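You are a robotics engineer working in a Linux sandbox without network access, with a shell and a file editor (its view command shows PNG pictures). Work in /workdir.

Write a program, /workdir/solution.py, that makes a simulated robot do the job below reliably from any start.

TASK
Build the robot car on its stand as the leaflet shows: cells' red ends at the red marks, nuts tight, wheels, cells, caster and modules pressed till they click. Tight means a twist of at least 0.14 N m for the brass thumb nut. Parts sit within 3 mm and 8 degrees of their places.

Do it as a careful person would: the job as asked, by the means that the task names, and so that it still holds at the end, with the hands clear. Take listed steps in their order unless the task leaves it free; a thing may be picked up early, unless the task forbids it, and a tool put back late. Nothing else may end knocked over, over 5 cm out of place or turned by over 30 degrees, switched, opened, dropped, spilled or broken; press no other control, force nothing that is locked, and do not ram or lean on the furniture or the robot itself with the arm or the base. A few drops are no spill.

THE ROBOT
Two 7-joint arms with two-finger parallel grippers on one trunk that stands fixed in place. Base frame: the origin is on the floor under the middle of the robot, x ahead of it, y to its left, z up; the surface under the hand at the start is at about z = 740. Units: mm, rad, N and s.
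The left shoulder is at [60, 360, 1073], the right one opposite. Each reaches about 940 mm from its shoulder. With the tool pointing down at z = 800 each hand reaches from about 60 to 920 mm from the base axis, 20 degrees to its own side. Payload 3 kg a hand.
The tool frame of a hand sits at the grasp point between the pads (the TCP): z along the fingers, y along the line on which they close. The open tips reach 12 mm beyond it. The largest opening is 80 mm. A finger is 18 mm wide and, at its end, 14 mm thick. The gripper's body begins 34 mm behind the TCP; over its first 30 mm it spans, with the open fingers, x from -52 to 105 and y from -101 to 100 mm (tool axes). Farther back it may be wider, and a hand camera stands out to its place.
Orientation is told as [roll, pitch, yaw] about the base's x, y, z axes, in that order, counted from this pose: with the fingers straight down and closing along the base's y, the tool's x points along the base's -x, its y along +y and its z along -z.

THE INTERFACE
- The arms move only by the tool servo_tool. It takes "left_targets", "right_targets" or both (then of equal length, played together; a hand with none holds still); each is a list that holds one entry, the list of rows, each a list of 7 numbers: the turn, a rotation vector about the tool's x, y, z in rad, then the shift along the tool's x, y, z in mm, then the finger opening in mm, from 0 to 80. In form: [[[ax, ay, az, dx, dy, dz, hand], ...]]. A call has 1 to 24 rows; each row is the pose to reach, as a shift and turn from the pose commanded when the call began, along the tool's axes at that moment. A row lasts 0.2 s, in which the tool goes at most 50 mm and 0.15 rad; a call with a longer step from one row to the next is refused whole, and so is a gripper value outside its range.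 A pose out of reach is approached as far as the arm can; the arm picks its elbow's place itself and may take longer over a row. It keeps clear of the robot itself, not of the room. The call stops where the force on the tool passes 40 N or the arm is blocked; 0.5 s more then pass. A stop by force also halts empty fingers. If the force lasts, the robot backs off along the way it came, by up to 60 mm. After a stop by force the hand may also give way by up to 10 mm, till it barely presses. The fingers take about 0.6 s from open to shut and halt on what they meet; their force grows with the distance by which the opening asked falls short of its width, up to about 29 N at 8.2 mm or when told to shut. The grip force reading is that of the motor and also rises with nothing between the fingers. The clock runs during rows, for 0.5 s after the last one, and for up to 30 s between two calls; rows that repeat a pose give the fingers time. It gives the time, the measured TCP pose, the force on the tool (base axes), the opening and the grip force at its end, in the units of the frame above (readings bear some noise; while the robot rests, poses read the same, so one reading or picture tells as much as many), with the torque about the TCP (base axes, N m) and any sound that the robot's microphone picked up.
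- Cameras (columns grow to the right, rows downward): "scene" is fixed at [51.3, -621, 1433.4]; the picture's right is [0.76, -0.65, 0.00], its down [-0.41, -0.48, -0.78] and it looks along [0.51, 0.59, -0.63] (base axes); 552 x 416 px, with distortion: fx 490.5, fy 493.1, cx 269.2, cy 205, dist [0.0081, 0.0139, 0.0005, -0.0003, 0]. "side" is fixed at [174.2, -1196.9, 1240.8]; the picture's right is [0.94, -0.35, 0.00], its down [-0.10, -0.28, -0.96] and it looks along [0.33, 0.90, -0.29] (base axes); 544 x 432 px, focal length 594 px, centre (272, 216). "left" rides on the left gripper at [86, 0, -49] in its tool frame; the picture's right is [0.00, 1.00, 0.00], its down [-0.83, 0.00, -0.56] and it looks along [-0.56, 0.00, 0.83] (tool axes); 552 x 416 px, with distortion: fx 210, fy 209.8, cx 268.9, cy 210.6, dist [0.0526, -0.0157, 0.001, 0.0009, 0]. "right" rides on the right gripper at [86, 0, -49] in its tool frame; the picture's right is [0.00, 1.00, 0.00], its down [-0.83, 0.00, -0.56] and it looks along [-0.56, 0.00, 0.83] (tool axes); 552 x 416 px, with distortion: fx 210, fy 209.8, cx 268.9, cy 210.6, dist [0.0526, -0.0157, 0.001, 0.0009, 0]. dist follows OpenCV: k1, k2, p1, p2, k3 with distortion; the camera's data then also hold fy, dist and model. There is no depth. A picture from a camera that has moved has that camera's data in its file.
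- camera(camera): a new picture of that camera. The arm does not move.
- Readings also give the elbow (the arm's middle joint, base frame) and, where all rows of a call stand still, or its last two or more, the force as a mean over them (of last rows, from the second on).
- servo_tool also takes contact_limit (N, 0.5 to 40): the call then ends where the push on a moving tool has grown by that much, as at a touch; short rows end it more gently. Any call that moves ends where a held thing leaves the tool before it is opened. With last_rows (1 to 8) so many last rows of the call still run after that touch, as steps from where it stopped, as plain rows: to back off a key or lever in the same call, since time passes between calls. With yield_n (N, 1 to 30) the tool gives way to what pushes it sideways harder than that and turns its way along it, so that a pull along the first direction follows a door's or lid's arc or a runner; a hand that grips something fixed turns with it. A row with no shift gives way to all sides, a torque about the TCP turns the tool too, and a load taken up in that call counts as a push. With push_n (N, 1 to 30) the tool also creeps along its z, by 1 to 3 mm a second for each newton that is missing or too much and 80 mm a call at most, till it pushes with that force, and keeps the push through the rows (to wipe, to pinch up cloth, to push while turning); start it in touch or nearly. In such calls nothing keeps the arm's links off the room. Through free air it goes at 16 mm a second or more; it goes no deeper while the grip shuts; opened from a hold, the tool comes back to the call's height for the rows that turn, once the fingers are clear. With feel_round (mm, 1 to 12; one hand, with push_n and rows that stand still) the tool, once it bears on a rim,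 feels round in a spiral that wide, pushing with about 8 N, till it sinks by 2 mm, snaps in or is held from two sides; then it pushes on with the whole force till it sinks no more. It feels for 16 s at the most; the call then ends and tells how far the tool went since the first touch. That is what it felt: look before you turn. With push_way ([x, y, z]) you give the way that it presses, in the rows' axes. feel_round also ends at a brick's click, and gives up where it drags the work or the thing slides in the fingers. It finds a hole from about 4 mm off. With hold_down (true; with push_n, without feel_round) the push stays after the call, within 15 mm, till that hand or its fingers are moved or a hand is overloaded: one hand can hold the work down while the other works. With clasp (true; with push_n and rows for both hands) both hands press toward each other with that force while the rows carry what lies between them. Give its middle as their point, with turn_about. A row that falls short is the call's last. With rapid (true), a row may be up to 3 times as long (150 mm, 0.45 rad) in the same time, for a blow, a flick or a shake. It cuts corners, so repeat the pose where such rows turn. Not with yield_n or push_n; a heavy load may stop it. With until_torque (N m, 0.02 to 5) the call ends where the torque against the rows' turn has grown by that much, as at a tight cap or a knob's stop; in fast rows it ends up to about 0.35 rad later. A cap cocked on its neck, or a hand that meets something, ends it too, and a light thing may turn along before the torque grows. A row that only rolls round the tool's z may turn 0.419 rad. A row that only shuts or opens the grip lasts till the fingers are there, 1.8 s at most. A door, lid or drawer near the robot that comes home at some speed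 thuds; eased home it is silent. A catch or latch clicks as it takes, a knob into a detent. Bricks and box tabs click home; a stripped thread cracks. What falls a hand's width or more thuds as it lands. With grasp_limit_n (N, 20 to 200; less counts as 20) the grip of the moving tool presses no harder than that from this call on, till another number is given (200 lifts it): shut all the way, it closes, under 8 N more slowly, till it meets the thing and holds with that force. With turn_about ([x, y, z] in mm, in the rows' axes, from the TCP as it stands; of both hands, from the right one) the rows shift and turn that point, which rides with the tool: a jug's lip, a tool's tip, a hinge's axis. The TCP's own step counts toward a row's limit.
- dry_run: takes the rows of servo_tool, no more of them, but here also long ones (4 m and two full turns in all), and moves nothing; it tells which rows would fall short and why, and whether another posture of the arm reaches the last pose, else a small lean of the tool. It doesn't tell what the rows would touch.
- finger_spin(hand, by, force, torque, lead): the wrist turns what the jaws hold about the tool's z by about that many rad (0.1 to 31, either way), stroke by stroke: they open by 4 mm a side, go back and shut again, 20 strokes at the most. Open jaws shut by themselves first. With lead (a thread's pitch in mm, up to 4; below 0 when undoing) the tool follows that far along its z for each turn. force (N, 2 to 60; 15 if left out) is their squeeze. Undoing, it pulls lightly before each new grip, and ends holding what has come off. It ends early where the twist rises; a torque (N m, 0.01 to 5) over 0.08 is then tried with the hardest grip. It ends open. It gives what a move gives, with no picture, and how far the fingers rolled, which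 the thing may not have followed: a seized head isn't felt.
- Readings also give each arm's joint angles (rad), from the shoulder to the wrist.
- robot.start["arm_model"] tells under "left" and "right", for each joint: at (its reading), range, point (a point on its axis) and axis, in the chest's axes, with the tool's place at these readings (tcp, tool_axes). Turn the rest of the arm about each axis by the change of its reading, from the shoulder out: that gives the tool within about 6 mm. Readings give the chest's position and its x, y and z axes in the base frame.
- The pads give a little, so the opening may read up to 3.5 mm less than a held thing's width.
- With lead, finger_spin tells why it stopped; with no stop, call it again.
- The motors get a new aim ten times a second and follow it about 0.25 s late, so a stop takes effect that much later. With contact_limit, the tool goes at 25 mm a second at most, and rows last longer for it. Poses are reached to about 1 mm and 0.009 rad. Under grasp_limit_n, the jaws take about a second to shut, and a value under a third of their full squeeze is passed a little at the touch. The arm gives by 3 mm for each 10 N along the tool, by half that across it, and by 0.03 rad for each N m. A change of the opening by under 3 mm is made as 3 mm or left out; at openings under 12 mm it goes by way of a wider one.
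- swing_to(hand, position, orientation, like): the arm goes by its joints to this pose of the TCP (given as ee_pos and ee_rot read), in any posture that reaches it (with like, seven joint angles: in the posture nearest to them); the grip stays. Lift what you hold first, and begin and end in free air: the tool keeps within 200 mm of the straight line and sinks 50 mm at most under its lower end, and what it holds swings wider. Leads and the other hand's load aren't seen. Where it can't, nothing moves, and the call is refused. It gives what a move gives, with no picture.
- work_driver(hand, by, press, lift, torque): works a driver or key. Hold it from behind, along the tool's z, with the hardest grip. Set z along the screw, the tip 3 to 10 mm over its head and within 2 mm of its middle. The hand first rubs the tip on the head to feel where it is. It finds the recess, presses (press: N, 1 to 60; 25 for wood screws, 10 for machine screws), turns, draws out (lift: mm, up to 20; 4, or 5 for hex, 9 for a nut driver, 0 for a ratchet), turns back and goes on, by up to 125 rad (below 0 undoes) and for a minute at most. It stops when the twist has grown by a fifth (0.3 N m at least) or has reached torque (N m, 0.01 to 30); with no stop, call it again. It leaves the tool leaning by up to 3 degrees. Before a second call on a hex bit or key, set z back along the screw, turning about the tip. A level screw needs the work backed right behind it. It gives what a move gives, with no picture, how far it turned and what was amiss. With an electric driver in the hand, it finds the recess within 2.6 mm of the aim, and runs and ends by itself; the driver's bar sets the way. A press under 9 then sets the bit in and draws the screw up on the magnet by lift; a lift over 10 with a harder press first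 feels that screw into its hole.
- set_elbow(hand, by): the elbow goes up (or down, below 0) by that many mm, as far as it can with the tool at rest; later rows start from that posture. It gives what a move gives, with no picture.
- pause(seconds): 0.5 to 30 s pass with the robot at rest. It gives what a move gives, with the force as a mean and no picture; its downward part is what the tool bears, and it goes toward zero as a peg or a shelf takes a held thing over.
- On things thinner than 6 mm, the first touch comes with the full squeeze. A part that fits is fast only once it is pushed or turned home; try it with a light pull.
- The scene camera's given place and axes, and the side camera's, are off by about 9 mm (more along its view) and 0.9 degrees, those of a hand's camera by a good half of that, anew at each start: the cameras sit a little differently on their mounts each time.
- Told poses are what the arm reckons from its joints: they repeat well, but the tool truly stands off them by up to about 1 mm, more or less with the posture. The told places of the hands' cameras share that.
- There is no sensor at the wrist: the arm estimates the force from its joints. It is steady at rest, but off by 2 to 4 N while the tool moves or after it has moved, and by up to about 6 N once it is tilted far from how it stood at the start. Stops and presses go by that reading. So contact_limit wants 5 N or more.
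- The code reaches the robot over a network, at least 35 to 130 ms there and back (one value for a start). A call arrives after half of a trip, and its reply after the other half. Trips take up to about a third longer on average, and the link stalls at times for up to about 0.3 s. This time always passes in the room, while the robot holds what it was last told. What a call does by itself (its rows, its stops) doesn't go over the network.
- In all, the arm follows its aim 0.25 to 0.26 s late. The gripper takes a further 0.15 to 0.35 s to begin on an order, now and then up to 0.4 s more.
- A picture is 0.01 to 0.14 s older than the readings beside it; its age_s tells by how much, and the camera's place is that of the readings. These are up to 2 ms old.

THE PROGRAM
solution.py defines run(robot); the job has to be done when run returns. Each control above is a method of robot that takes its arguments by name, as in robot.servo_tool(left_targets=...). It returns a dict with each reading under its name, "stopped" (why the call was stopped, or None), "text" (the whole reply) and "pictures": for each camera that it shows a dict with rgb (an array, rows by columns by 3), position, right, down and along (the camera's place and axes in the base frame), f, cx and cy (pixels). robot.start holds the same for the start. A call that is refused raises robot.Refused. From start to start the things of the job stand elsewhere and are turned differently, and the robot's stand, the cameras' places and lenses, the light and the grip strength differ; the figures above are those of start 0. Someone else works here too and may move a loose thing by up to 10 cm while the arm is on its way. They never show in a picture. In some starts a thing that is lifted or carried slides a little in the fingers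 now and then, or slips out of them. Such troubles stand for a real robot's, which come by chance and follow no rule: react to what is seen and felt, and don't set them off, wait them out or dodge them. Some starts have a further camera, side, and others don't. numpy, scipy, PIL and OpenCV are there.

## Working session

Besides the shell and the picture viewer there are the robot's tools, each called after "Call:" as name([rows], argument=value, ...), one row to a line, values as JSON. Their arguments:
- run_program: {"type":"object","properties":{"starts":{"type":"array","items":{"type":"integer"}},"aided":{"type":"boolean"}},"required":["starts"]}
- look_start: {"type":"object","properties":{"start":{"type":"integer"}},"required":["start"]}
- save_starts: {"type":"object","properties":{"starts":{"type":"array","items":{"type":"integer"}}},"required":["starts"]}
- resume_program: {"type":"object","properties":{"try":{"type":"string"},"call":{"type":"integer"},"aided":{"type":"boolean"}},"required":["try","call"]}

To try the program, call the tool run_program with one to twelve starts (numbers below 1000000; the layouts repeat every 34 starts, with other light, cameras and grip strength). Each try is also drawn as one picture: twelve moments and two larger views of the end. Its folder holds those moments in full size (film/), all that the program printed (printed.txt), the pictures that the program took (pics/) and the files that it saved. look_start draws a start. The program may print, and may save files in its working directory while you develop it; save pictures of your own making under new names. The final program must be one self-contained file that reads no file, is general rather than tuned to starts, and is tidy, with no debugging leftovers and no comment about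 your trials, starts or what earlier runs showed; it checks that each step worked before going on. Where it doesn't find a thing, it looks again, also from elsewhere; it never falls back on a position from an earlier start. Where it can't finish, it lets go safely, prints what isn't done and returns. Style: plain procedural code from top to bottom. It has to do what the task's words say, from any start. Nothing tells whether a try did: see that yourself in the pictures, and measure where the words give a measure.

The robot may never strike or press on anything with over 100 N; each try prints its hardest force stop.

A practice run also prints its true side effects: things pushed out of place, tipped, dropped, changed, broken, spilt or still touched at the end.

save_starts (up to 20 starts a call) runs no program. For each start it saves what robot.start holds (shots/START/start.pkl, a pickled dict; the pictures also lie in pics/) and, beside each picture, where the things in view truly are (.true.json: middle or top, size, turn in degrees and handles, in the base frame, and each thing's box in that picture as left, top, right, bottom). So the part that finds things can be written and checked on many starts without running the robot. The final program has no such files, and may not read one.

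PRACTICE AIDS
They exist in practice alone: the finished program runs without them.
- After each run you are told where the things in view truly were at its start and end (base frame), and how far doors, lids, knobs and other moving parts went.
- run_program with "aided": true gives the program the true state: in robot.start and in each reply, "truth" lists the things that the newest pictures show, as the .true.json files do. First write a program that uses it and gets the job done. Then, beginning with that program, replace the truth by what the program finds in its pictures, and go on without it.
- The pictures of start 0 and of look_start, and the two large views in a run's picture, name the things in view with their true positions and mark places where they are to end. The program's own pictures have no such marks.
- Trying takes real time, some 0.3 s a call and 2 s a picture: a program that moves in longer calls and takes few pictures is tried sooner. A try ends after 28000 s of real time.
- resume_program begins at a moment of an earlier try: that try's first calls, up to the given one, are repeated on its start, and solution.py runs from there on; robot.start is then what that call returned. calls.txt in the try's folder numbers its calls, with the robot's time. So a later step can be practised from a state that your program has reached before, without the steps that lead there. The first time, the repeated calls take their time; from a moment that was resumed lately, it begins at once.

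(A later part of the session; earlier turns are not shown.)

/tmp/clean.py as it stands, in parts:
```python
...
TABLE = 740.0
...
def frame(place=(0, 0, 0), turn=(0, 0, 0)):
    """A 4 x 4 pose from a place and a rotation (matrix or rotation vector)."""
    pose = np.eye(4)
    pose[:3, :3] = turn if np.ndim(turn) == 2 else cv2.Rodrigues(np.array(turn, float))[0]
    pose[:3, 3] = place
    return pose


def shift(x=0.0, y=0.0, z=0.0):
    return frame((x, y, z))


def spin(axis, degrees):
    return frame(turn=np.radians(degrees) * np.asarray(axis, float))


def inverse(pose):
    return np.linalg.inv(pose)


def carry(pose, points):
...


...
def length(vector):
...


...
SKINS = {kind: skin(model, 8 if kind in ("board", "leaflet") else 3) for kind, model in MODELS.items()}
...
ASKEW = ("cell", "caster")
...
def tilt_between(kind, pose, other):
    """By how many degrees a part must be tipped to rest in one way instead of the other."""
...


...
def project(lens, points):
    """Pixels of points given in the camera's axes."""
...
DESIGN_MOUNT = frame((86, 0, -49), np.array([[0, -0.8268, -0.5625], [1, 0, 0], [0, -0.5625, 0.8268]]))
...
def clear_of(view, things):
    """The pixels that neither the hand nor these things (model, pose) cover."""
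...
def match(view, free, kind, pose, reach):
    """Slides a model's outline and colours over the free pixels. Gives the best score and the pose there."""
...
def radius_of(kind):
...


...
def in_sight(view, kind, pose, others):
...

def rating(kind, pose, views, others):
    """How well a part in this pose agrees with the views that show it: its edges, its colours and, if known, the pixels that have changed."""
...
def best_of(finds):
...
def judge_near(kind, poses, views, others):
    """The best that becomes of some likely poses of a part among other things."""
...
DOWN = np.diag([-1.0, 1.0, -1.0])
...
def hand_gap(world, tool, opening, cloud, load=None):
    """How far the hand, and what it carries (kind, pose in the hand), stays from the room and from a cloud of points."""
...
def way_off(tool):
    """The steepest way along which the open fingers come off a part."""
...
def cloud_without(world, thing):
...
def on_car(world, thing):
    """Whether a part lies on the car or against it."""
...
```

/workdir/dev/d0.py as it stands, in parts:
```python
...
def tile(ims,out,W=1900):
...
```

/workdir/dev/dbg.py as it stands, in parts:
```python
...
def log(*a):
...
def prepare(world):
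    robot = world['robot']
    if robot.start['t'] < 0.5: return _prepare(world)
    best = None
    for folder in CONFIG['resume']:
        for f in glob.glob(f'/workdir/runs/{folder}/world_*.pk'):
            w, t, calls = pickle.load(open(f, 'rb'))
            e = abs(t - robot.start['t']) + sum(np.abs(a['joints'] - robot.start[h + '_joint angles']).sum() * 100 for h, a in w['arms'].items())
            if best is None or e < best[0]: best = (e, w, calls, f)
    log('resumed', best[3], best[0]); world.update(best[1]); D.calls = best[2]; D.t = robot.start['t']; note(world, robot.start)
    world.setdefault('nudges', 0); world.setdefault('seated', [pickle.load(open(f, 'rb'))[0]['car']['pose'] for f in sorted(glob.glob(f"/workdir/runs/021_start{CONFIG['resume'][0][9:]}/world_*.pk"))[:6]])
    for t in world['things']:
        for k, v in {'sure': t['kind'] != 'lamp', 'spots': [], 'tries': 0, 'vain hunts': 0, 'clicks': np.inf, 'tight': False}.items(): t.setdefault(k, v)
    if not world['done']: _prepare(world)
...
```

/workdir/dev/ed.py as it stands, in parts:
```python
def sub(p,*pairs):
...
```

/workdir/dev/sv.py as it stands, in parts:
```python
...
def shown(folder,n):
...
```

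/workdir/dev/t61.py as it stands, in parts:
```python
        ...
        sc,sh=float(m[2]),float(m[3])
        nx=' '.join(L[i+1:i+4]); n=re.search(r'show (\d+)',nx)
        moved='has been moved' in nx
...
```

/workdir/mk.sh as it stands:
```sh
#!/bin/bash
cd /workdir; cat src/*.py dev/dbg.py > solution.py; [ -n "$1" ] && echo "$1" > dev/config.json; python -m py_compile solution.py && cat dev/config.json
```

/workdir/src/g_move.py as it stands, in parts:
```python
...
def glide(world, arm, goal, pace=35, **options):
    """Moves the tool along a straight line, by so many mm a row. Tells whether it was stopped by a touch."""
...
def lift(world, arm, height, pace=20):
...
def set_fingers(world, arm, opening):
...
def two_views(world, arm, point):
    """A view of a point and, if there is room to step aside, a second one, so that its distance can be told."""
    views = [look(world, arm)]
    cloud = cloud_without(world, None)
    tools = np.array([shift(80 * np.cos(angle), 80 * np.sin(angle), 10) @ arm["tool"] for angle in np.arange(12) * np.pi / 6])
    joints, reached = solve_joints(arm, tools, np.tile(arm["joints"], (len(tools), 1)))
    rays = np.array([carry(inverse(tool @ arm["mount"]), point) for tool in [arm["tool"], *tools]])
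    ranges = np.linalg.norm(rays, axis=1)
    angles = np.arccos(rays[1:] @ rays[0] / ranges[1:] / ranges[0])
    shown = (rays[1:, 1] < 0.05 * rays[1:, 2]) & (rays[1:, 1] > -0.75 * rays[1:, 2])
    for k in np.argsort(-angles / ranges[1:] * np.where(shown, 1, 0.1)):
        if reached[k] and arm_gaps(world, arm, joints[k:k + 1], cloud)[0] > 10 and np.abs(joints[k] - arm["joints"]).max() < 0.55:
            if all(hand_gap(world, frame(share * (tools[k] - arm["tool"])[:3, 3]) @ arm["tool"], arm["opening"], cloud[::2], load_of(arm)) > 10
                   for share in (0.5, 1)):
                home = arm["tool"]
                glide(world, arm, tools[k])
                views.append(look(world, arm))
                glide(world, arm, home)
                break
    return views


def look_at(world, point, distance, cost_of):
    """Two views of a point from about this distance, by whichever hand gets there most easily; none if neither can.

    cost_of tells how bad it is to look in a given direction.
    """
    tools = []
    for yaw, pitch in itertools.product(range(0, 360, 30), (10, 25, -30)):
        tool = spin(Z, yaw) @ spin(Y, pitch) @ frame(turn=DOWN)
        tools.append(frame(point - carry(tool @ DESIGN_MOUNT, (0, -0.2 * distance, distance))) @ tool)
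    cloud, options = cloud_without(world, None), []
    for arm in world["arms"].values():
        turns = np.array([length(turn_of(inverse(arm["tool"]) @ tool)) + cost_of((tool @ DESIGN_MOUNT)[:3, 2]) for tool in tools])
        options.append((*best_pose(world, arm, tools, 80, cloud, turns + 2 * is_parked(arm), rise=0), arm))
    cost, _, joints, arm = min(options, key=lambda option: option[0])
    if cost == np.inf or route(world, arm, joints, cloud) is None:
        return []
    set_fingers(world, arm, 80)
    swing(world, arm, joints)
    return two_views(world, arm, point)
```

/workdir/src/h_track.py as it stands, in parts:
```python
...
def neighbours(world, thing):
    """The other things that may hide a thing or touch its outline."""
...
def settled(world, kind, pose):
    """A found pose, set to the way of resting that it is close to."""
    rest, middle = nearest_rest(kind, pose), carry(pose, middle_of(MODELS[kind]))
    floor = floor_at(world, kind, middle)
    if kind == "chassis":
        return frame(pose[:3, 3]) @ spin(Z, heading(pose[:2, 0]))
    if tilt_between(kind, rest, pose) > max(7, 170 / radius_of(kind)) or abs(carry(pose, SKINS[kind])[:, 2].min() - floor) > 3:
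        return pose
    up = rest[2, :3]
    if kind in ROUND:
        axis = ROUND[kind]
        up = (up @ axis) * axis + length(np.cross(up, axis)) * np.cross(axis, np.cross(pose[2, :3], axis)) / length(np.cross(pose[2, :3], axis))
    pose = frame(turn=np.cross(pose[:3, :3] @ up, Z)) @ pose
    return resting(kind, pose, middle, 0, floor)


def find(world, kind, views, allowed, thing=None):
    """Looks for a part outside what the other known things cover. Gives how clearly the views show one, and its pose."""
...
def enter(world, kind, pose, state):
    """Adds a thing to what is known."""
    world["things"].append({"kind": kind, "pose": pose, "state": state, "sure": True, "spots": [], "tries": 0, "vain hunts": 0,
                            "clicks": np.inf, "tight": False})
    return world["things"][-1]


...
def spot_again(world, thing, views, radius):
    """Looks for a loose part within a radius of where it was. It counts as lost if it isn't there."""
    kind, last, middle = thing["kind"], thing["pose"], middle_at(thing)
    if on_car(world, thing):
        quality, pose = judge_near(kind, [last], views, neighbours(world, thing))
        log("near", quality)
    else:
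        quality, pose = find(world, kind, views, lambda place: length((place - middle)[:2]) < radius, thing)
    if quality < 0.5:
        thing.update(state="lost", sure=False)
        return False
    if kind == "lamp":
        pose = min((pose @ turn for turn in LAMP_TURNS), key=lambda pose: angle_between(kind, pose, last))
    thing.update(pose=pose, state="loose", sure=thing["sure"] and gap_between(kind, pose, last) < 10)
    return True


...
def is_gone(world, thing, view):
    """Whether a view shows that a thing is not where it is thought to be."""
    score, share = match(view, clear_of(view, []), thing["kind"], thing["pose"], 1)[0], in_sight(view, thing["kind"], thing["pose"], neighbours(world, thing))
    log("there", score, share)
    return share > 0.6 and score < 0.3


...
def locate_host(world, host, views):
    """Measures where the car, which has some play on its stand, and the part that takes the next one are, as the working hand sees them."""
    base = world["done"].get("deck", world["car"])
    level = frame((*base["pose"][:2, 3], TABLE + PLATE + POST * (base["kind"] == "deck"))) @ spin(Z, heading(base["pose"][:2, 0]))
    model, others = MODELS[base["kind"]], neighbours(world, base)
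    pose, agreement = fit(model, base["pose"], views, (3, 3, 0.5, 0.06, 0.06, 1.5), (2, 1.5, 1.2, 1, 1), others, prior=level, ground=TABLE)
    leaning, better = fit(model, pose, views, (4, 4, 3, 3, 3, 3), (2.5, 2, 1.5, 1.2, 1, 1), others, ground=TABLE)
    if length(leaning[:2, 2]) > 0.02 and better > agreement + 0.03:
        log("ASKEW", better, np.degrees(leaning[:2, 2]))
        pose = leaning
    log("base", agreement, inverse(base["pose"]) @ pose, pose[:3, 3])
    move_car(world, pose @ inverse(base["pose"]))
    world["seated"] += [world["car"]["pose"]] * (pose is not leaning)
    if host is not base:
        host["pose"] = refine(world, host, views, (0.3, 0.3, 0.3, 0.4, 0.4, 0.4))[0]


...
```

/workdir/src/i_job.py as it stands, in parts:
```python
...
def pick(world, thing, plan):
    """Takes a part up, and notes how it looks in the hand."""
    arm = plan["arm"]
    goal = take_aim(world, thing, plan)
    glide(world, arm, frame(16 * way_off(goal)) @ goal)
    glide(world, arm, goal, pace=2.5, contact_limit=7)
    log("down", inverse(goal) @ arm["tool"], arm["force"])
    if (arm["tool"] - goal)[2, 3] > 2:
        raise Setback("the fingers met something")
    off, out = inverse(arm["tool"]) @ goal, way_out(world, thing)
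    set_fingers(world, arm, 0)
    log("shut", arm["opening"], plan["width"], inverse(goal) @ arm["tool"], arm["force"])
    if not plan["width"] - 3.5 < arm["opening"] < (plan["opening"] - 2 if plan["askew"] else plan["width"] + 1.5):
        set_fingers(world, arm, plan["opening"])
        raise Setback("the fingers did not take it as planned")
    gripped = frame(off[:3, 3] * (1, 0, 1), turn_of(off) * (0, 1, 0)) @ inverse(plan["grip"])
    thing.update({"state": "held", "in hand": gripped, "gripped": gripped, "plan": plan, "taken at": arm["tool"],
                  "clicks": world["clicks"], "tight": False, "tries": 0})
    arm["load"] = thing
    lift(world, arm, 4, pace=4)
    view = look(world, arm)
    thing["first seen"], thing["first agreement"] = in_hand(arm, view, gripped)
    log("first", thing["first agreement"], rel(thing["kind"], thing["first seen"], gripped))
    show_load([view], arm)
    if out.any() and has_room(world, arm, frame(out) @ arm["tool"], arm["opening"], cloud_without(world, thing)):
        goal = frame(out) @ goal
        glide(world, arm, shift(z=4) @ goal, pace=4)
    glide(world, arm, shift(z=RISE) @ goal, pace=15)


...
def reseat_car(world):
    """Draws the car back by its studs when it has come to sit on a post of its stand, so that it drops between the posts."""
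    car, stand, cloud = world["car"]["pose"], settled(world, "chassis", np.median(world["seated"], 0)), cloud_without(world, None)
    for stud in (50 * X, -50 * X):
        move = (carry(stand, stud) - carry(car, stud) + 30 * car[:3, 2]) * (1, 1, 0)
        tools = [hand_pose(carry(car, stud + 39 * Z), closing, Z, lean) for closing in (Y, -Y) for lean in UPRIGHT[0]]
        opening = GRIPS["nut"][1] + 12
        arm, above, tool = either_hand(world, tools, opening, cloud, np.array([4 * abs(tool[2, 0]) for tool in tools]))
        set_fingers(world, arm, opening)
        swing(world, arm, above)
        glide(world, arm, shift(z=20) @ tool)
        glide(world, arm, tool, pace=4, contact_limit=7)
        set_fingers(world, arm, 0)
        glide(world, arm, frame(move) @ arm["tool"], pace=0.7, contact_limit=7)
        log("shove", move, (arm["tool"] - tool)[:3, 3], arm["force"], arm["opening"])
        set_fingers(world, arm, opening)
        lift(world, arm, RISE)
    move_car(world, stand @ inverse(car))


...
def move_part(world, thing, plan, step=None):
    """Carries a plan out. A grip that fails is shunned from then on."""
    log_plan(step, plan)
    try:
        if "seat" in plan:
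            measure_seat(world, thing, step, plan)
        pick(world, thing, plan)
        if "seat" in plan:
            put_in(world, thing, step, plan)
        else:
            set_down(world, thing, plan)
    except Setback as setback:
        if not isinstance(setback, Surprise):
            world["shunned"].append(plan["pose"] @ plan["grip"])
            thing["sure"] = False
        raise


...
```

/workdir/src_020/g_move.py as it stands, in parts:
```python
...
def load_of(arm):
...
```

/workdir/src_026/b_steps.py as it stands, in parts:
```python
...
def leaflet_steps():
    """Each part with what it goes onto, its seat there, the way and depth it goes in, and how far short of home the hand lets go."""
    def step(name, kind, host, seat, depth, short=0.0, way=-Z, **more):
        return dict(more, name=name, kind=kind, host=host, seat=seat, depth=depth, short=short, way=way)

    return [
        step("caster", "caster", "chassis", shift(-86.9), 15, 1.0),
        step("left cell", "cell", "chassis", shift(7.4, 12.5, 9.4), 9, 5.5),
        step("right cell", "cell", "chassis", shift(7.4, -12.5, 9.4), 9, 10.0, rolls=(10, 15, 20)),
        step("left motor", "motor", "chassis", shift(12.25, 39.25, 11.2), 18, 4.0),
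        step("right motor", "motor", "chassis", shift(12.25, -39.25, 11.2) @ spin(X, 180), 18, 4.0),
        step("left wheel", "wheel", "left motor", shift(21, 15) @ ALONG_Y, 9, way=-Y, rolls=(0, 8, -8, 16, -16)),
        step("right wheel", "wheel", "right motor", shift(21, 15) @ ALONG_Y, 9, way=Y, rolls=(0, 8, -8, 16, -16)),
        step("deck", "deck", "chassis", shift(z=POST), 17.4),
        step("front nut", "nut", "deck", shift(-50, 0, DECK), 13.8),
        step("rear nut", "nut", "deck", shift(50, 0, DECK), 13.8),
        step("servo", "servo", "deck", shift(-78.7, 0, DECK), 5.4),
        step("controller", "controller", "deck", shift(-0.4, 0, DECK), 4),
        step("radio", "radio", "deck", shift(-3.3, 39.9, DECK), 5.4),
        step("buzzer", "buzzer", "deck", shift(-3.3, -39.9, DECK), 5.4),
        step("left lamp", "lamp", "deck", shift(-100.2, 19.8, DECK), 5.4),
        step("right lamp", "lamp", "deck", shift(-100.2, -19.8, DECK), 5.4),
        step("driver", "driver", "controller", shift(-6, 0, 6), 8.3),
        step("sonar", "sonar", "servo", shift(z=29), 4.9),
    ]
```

```bash
cd /workdir; cp -r src src_027; cd dev; python - <<'E'
from ed import sub
sub('src/h_track.py',
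('''    if tilt_between(kind, rest, pose) > max(7, 170 / radius_of(kind)) or abs(carry(pose, SKINS[kind])[:, 2].min() - floor) > 3:
        return pose
''','''    tilt, lowest = tilt_between(kind, rest, pose), carry(pose, SKINS[kind])[:, 2].min()
    sunk = lowest < TABLE - 2 and tilt < 20 and kind not in ASKEW
    if not sunk and (tilt > max(7, 170 / radius_of(kind)) or abs(lowest - floor) > 3):
        return pose
'''),
('''    if on_car(world, thing):
        quality, pose = judge_near(kind, [last], views, neighbours(world, thing))
        log("near", quality)
    else:
        quality, pose = find(world, kind, views, lambda place: length((place - middle)[:2]) < radius, thing)
    if quality < 0.5:
''','''    finds = [] if on_car(world, thing) else [find(world, kind, views, lambda place: length((place - middle)[:2]) < radius, thing)]
    if best_of(finds)[0] < 0.6:
        finds.append(judge_near(kind, [last], views, neighbours(world, thing)))
        log("near", finds[-1][0])
    quality, pose = best_of(finds)
    if quality < 0.5:
'''),
('''    score, share = match(view, clear_of(view, []), thing["kind"], thing["pose"], 1)[0], in_sight(view, thing["kind"], thing["pose"], neighbours(world, thing))
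    log("there", score, share)
    return share > 0.6 and score < 0.3
''','''    kind, pose, others = thing["kind"], thing["pose"], neighbours(world, thing)
    log("there", rating(kind, pose, [view], others), in_sight(view, kind, pose, others))
    return in_sight(view, kind, pose, others) > 0.7 and rating(kind, pose, [view], others) < 0.23
'''),
('''    if length(leaning[:2, 2]) > 0.02 and better > agreement + 0.03:
''','''    if length(leaning[:2, 2]) > 0.02 and leaning[2, 3] > level[2, 3] + 0.7 and better > agreement + 0.03:
'''),
('''"vain hunts": 0,
                            "clicks": np.inf, "tight": False})''','''"vain hunts": 0,
                            "setbacks": 0, "clicks": np.inf, "tight": False})'''))
sub('src/i_job.py',
('''    glide(world, arm, goal, pace=2.5, contact_limit=7)
''','''    if not glide(world, arm, frame(4 * way_off(goal)) @ goal, pace=3, contact_limit=7):
        glide(world, arm, goal, pace=1, contact_limit=7)
'''),
('''        glide(world, arm, tool, pace=4, contact_limit=7)
        set_fingers(world, arm, 0)
''','''        if glide(world, arm, tool, pace=2, contact_limit=7):
            lift(world, arm, 2)
        set_fingers(world, arm, 0)
'''),
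('''    """Carries a plan out. A grip that fails is shunned from then on."""''','''    """Carries a plan out. A grip that fails, or that brings one surprise after another, is shunned from then on."""'''),
('''        if not isinstance(setback, Surprise):
            world["shunned"].append(plan["pose"] @ plan["grip"])
''','''        thing["setbacks"] += 1
        if not isinstance(setback, Surprise) or thing["setbacks"] > 2:
            world["shunned"].append(plan["pose"] @ plan["grip"])
'''))
sub('src/g_move.py',
('''            if all(hand_gap(world, frame(share * (tools[k] - arm["tool"])[:3, 3]) @ arm["tool"], arm["opening"], cloud[::2], load_of(arm)) > 10
                   for share in (0.5, 1)):
''','''            if all(hand_gap(world, tool, arm["opening"], cloud, load_of(arm)) > 10 for tool in np.linspace(tools[k], arm["tool"], 7, endpoint=False)):
'''),
('''    tools = []
    for yaw, pitch in itertools.product(range(0, 360, 30), (10, 25, -30)):
        tool = spin(Z, yaw) @ spin(Y, pitch) @ frame(turn=DOWN)
        tools.append(frame(point - carry(tool @ DESIGN_MOUNT, (0, -0.2 * distance, distance))) @ tool)
    cloud, options = cloud_without(world, None), []
''','''    cloud, tools, options = cloud_without(world, None), [], []
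    for yaw, pitch in itertools.product(range(0, 360, 30), (10, 25, -30)):
        tool = spin(Z, yaw) @ spin(Y, pitch) @ frame(turn=DOWN)
        tool = frame(point - carry(tool @ DESIGN_MOUNT, (0, -0.2 * distance, distance))) @ tool
        raised = (shift(z=height) @ tool for height in (0, 12, 24, 36))
        tools += itertools.islice((tool for tool in raised if min(hand_gap(world, tool, opening, cloud) for opening in (40, 80)) > 10), 1)
'''))
E
cd ..; grep -n "vain hunts" dev/dbg.py; sed -i "s/'vain hunts': 0, /'vain hunts': 0, 'setbacks': 0, /" dev/dbg.py; ./mk.sh '{}'; cd dev; export OMP_NUM_THREADS=1; for s in 60 62 63 64; do ls ../runs/027_start$s/show* | tail -1; done; python sv.py 027_start60 $(for s in 60 62 63 64 66 67; do echo 027_start$s/$(ls ../runs/027_start$s/show* | tail -1 | sed 's/.*show//;s/.pk//'); done) -z 1 -m 30 -raw
```

```text
71:        for k, v in {'sure': t['kind'] != 'lamp', 'spots': [], 'tries': 0, 'vain hunts': 0, 'clicks': np.inf, 'tight': False}.items(): t.setdefault(k, v)
{}
../runs/027_start60/show132.pk
../runs/027_start62/show114.pk
../runs/027_start63/show117.pk
../runs/027_start64/show138.pk
```

View /workdir/v/s.png

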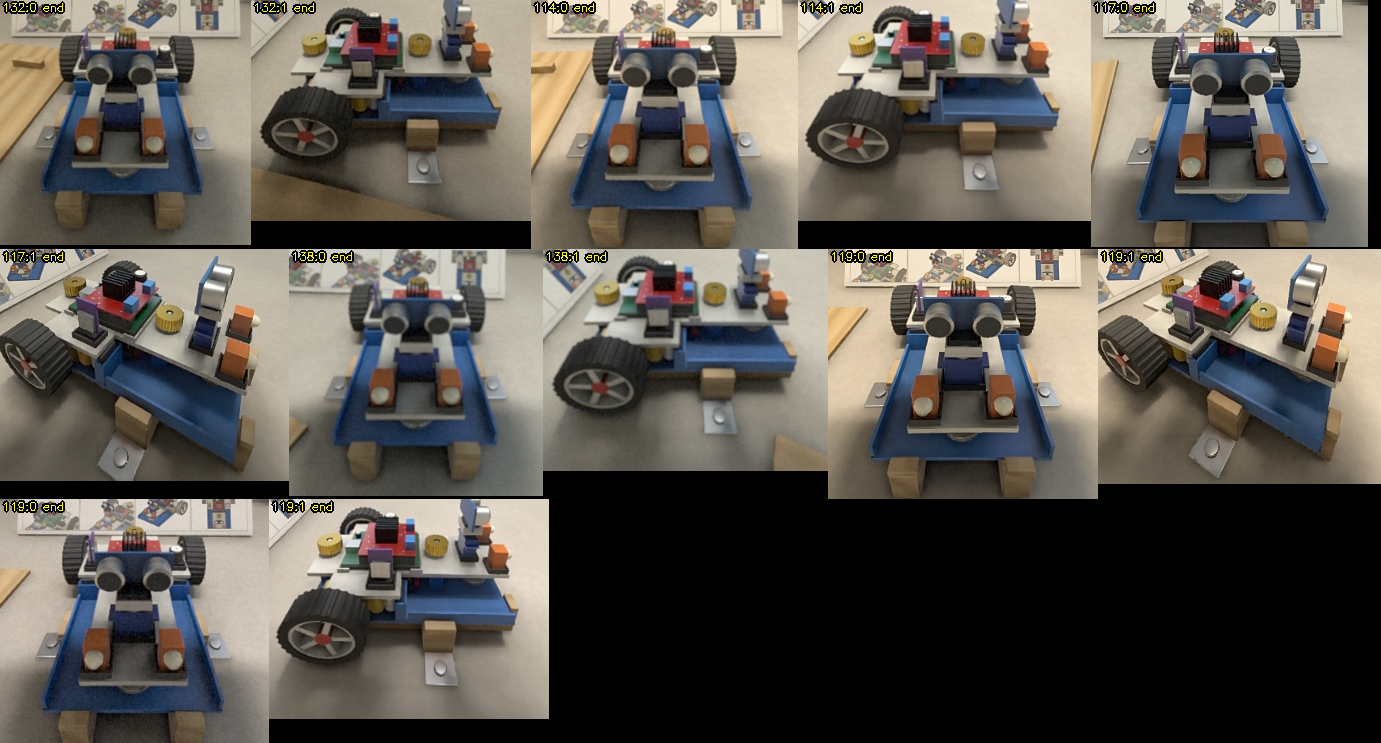

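```bash
cd /workdir/dev; export OMP_NUM_THREADS=1; cat > t63.py <<'E'
from sv import *
import re,sys
ims=[]
for run in sys.argv[1:]:
    L=open(f'/workdir/runs/{run}/log.txt').read()
    for step in ('left cell','left motor'):
        part=L.split('=== '+step)[1].split('DONE')[0]
        for n in re.findall(r'show (\d+)',part)[::-1]:
            vs,items,name=shown(run,n)
            if items[0][0]=='chassis':
                car=items[0][1]; v=vs[0]
                # top-down rectification of the holder
                xs,ys=np.meshgrid(np.arange(-45,60,.45),np.arange(32,-32,-.45))
                P=carry(inverse(v['camera'])@car,np.c_[xs.ravel(),ys.ravel(),np.full(xs.size,12.)])
                px=project(v['lens'],P).astype(np.float32).reshape(*xs.shape,2)
                im=cv2.remap(v['rgb'],px[...,0],px[...,1],cv2.INTER_CUBIC).clip(0,255).astype(np.uint8)
                cv2.putText(im,run[-2:],(2,12),0,.4,(255,255,0)); ims.append(im); break
tile(ims,'s',1420)
E
python t63.py 027_start6{0,2,3,4,6,7,8,9} 026_start5{1,2,3,4}
```

```text
(no output)
```

View /workdir/v/s.png

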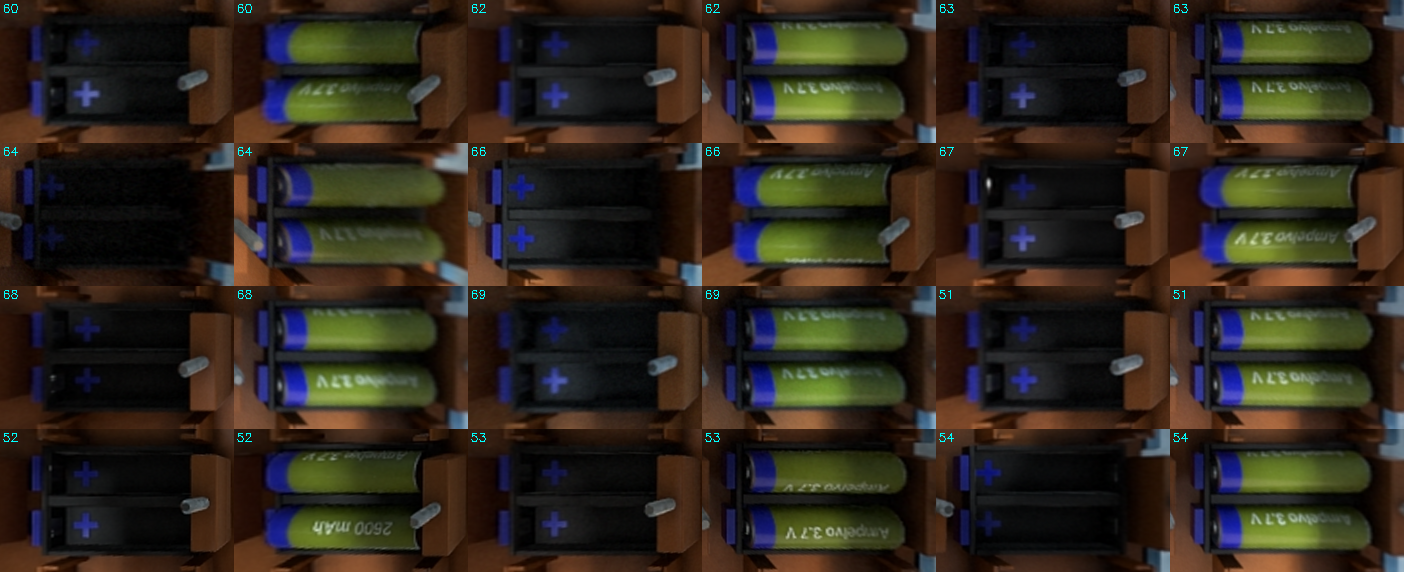

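```bash
cd /workdir; grep "^[0-9]* END" runs/027_start*/log.txt | cut -c6-; ./mk.sh '{"real":6000,"final_look":0}'
```

```text
027_start60/log.txt:1357 END t=2256 cpu=166 real=3187
027_start61/log.txt:561 END t=862 cpu=143 real=1128
027_start62/log.txt:1167 END t=2036 cpu=154 real=2982
027_start63/log.txt:1220 END t=2202 cpu=184 real=3066
027_start64/log.txt:1513 END t=2563 cpu=185 real=3648
027_start65/log.txt:333 END t=559 cpu=204 real=836
027_start66/log.txt:1245 END t=2216 cpu=177 real=3118
027_start67/log.txt:1173 END t=2047 cpu=146 real=2908
027_start68/log.txt:1225 END t=2143 cpu=165 real=3072
027_start69/log.txt:1379 END t=2448 cpu=283 real=3326
{"real":6000,"final_look":0}
```

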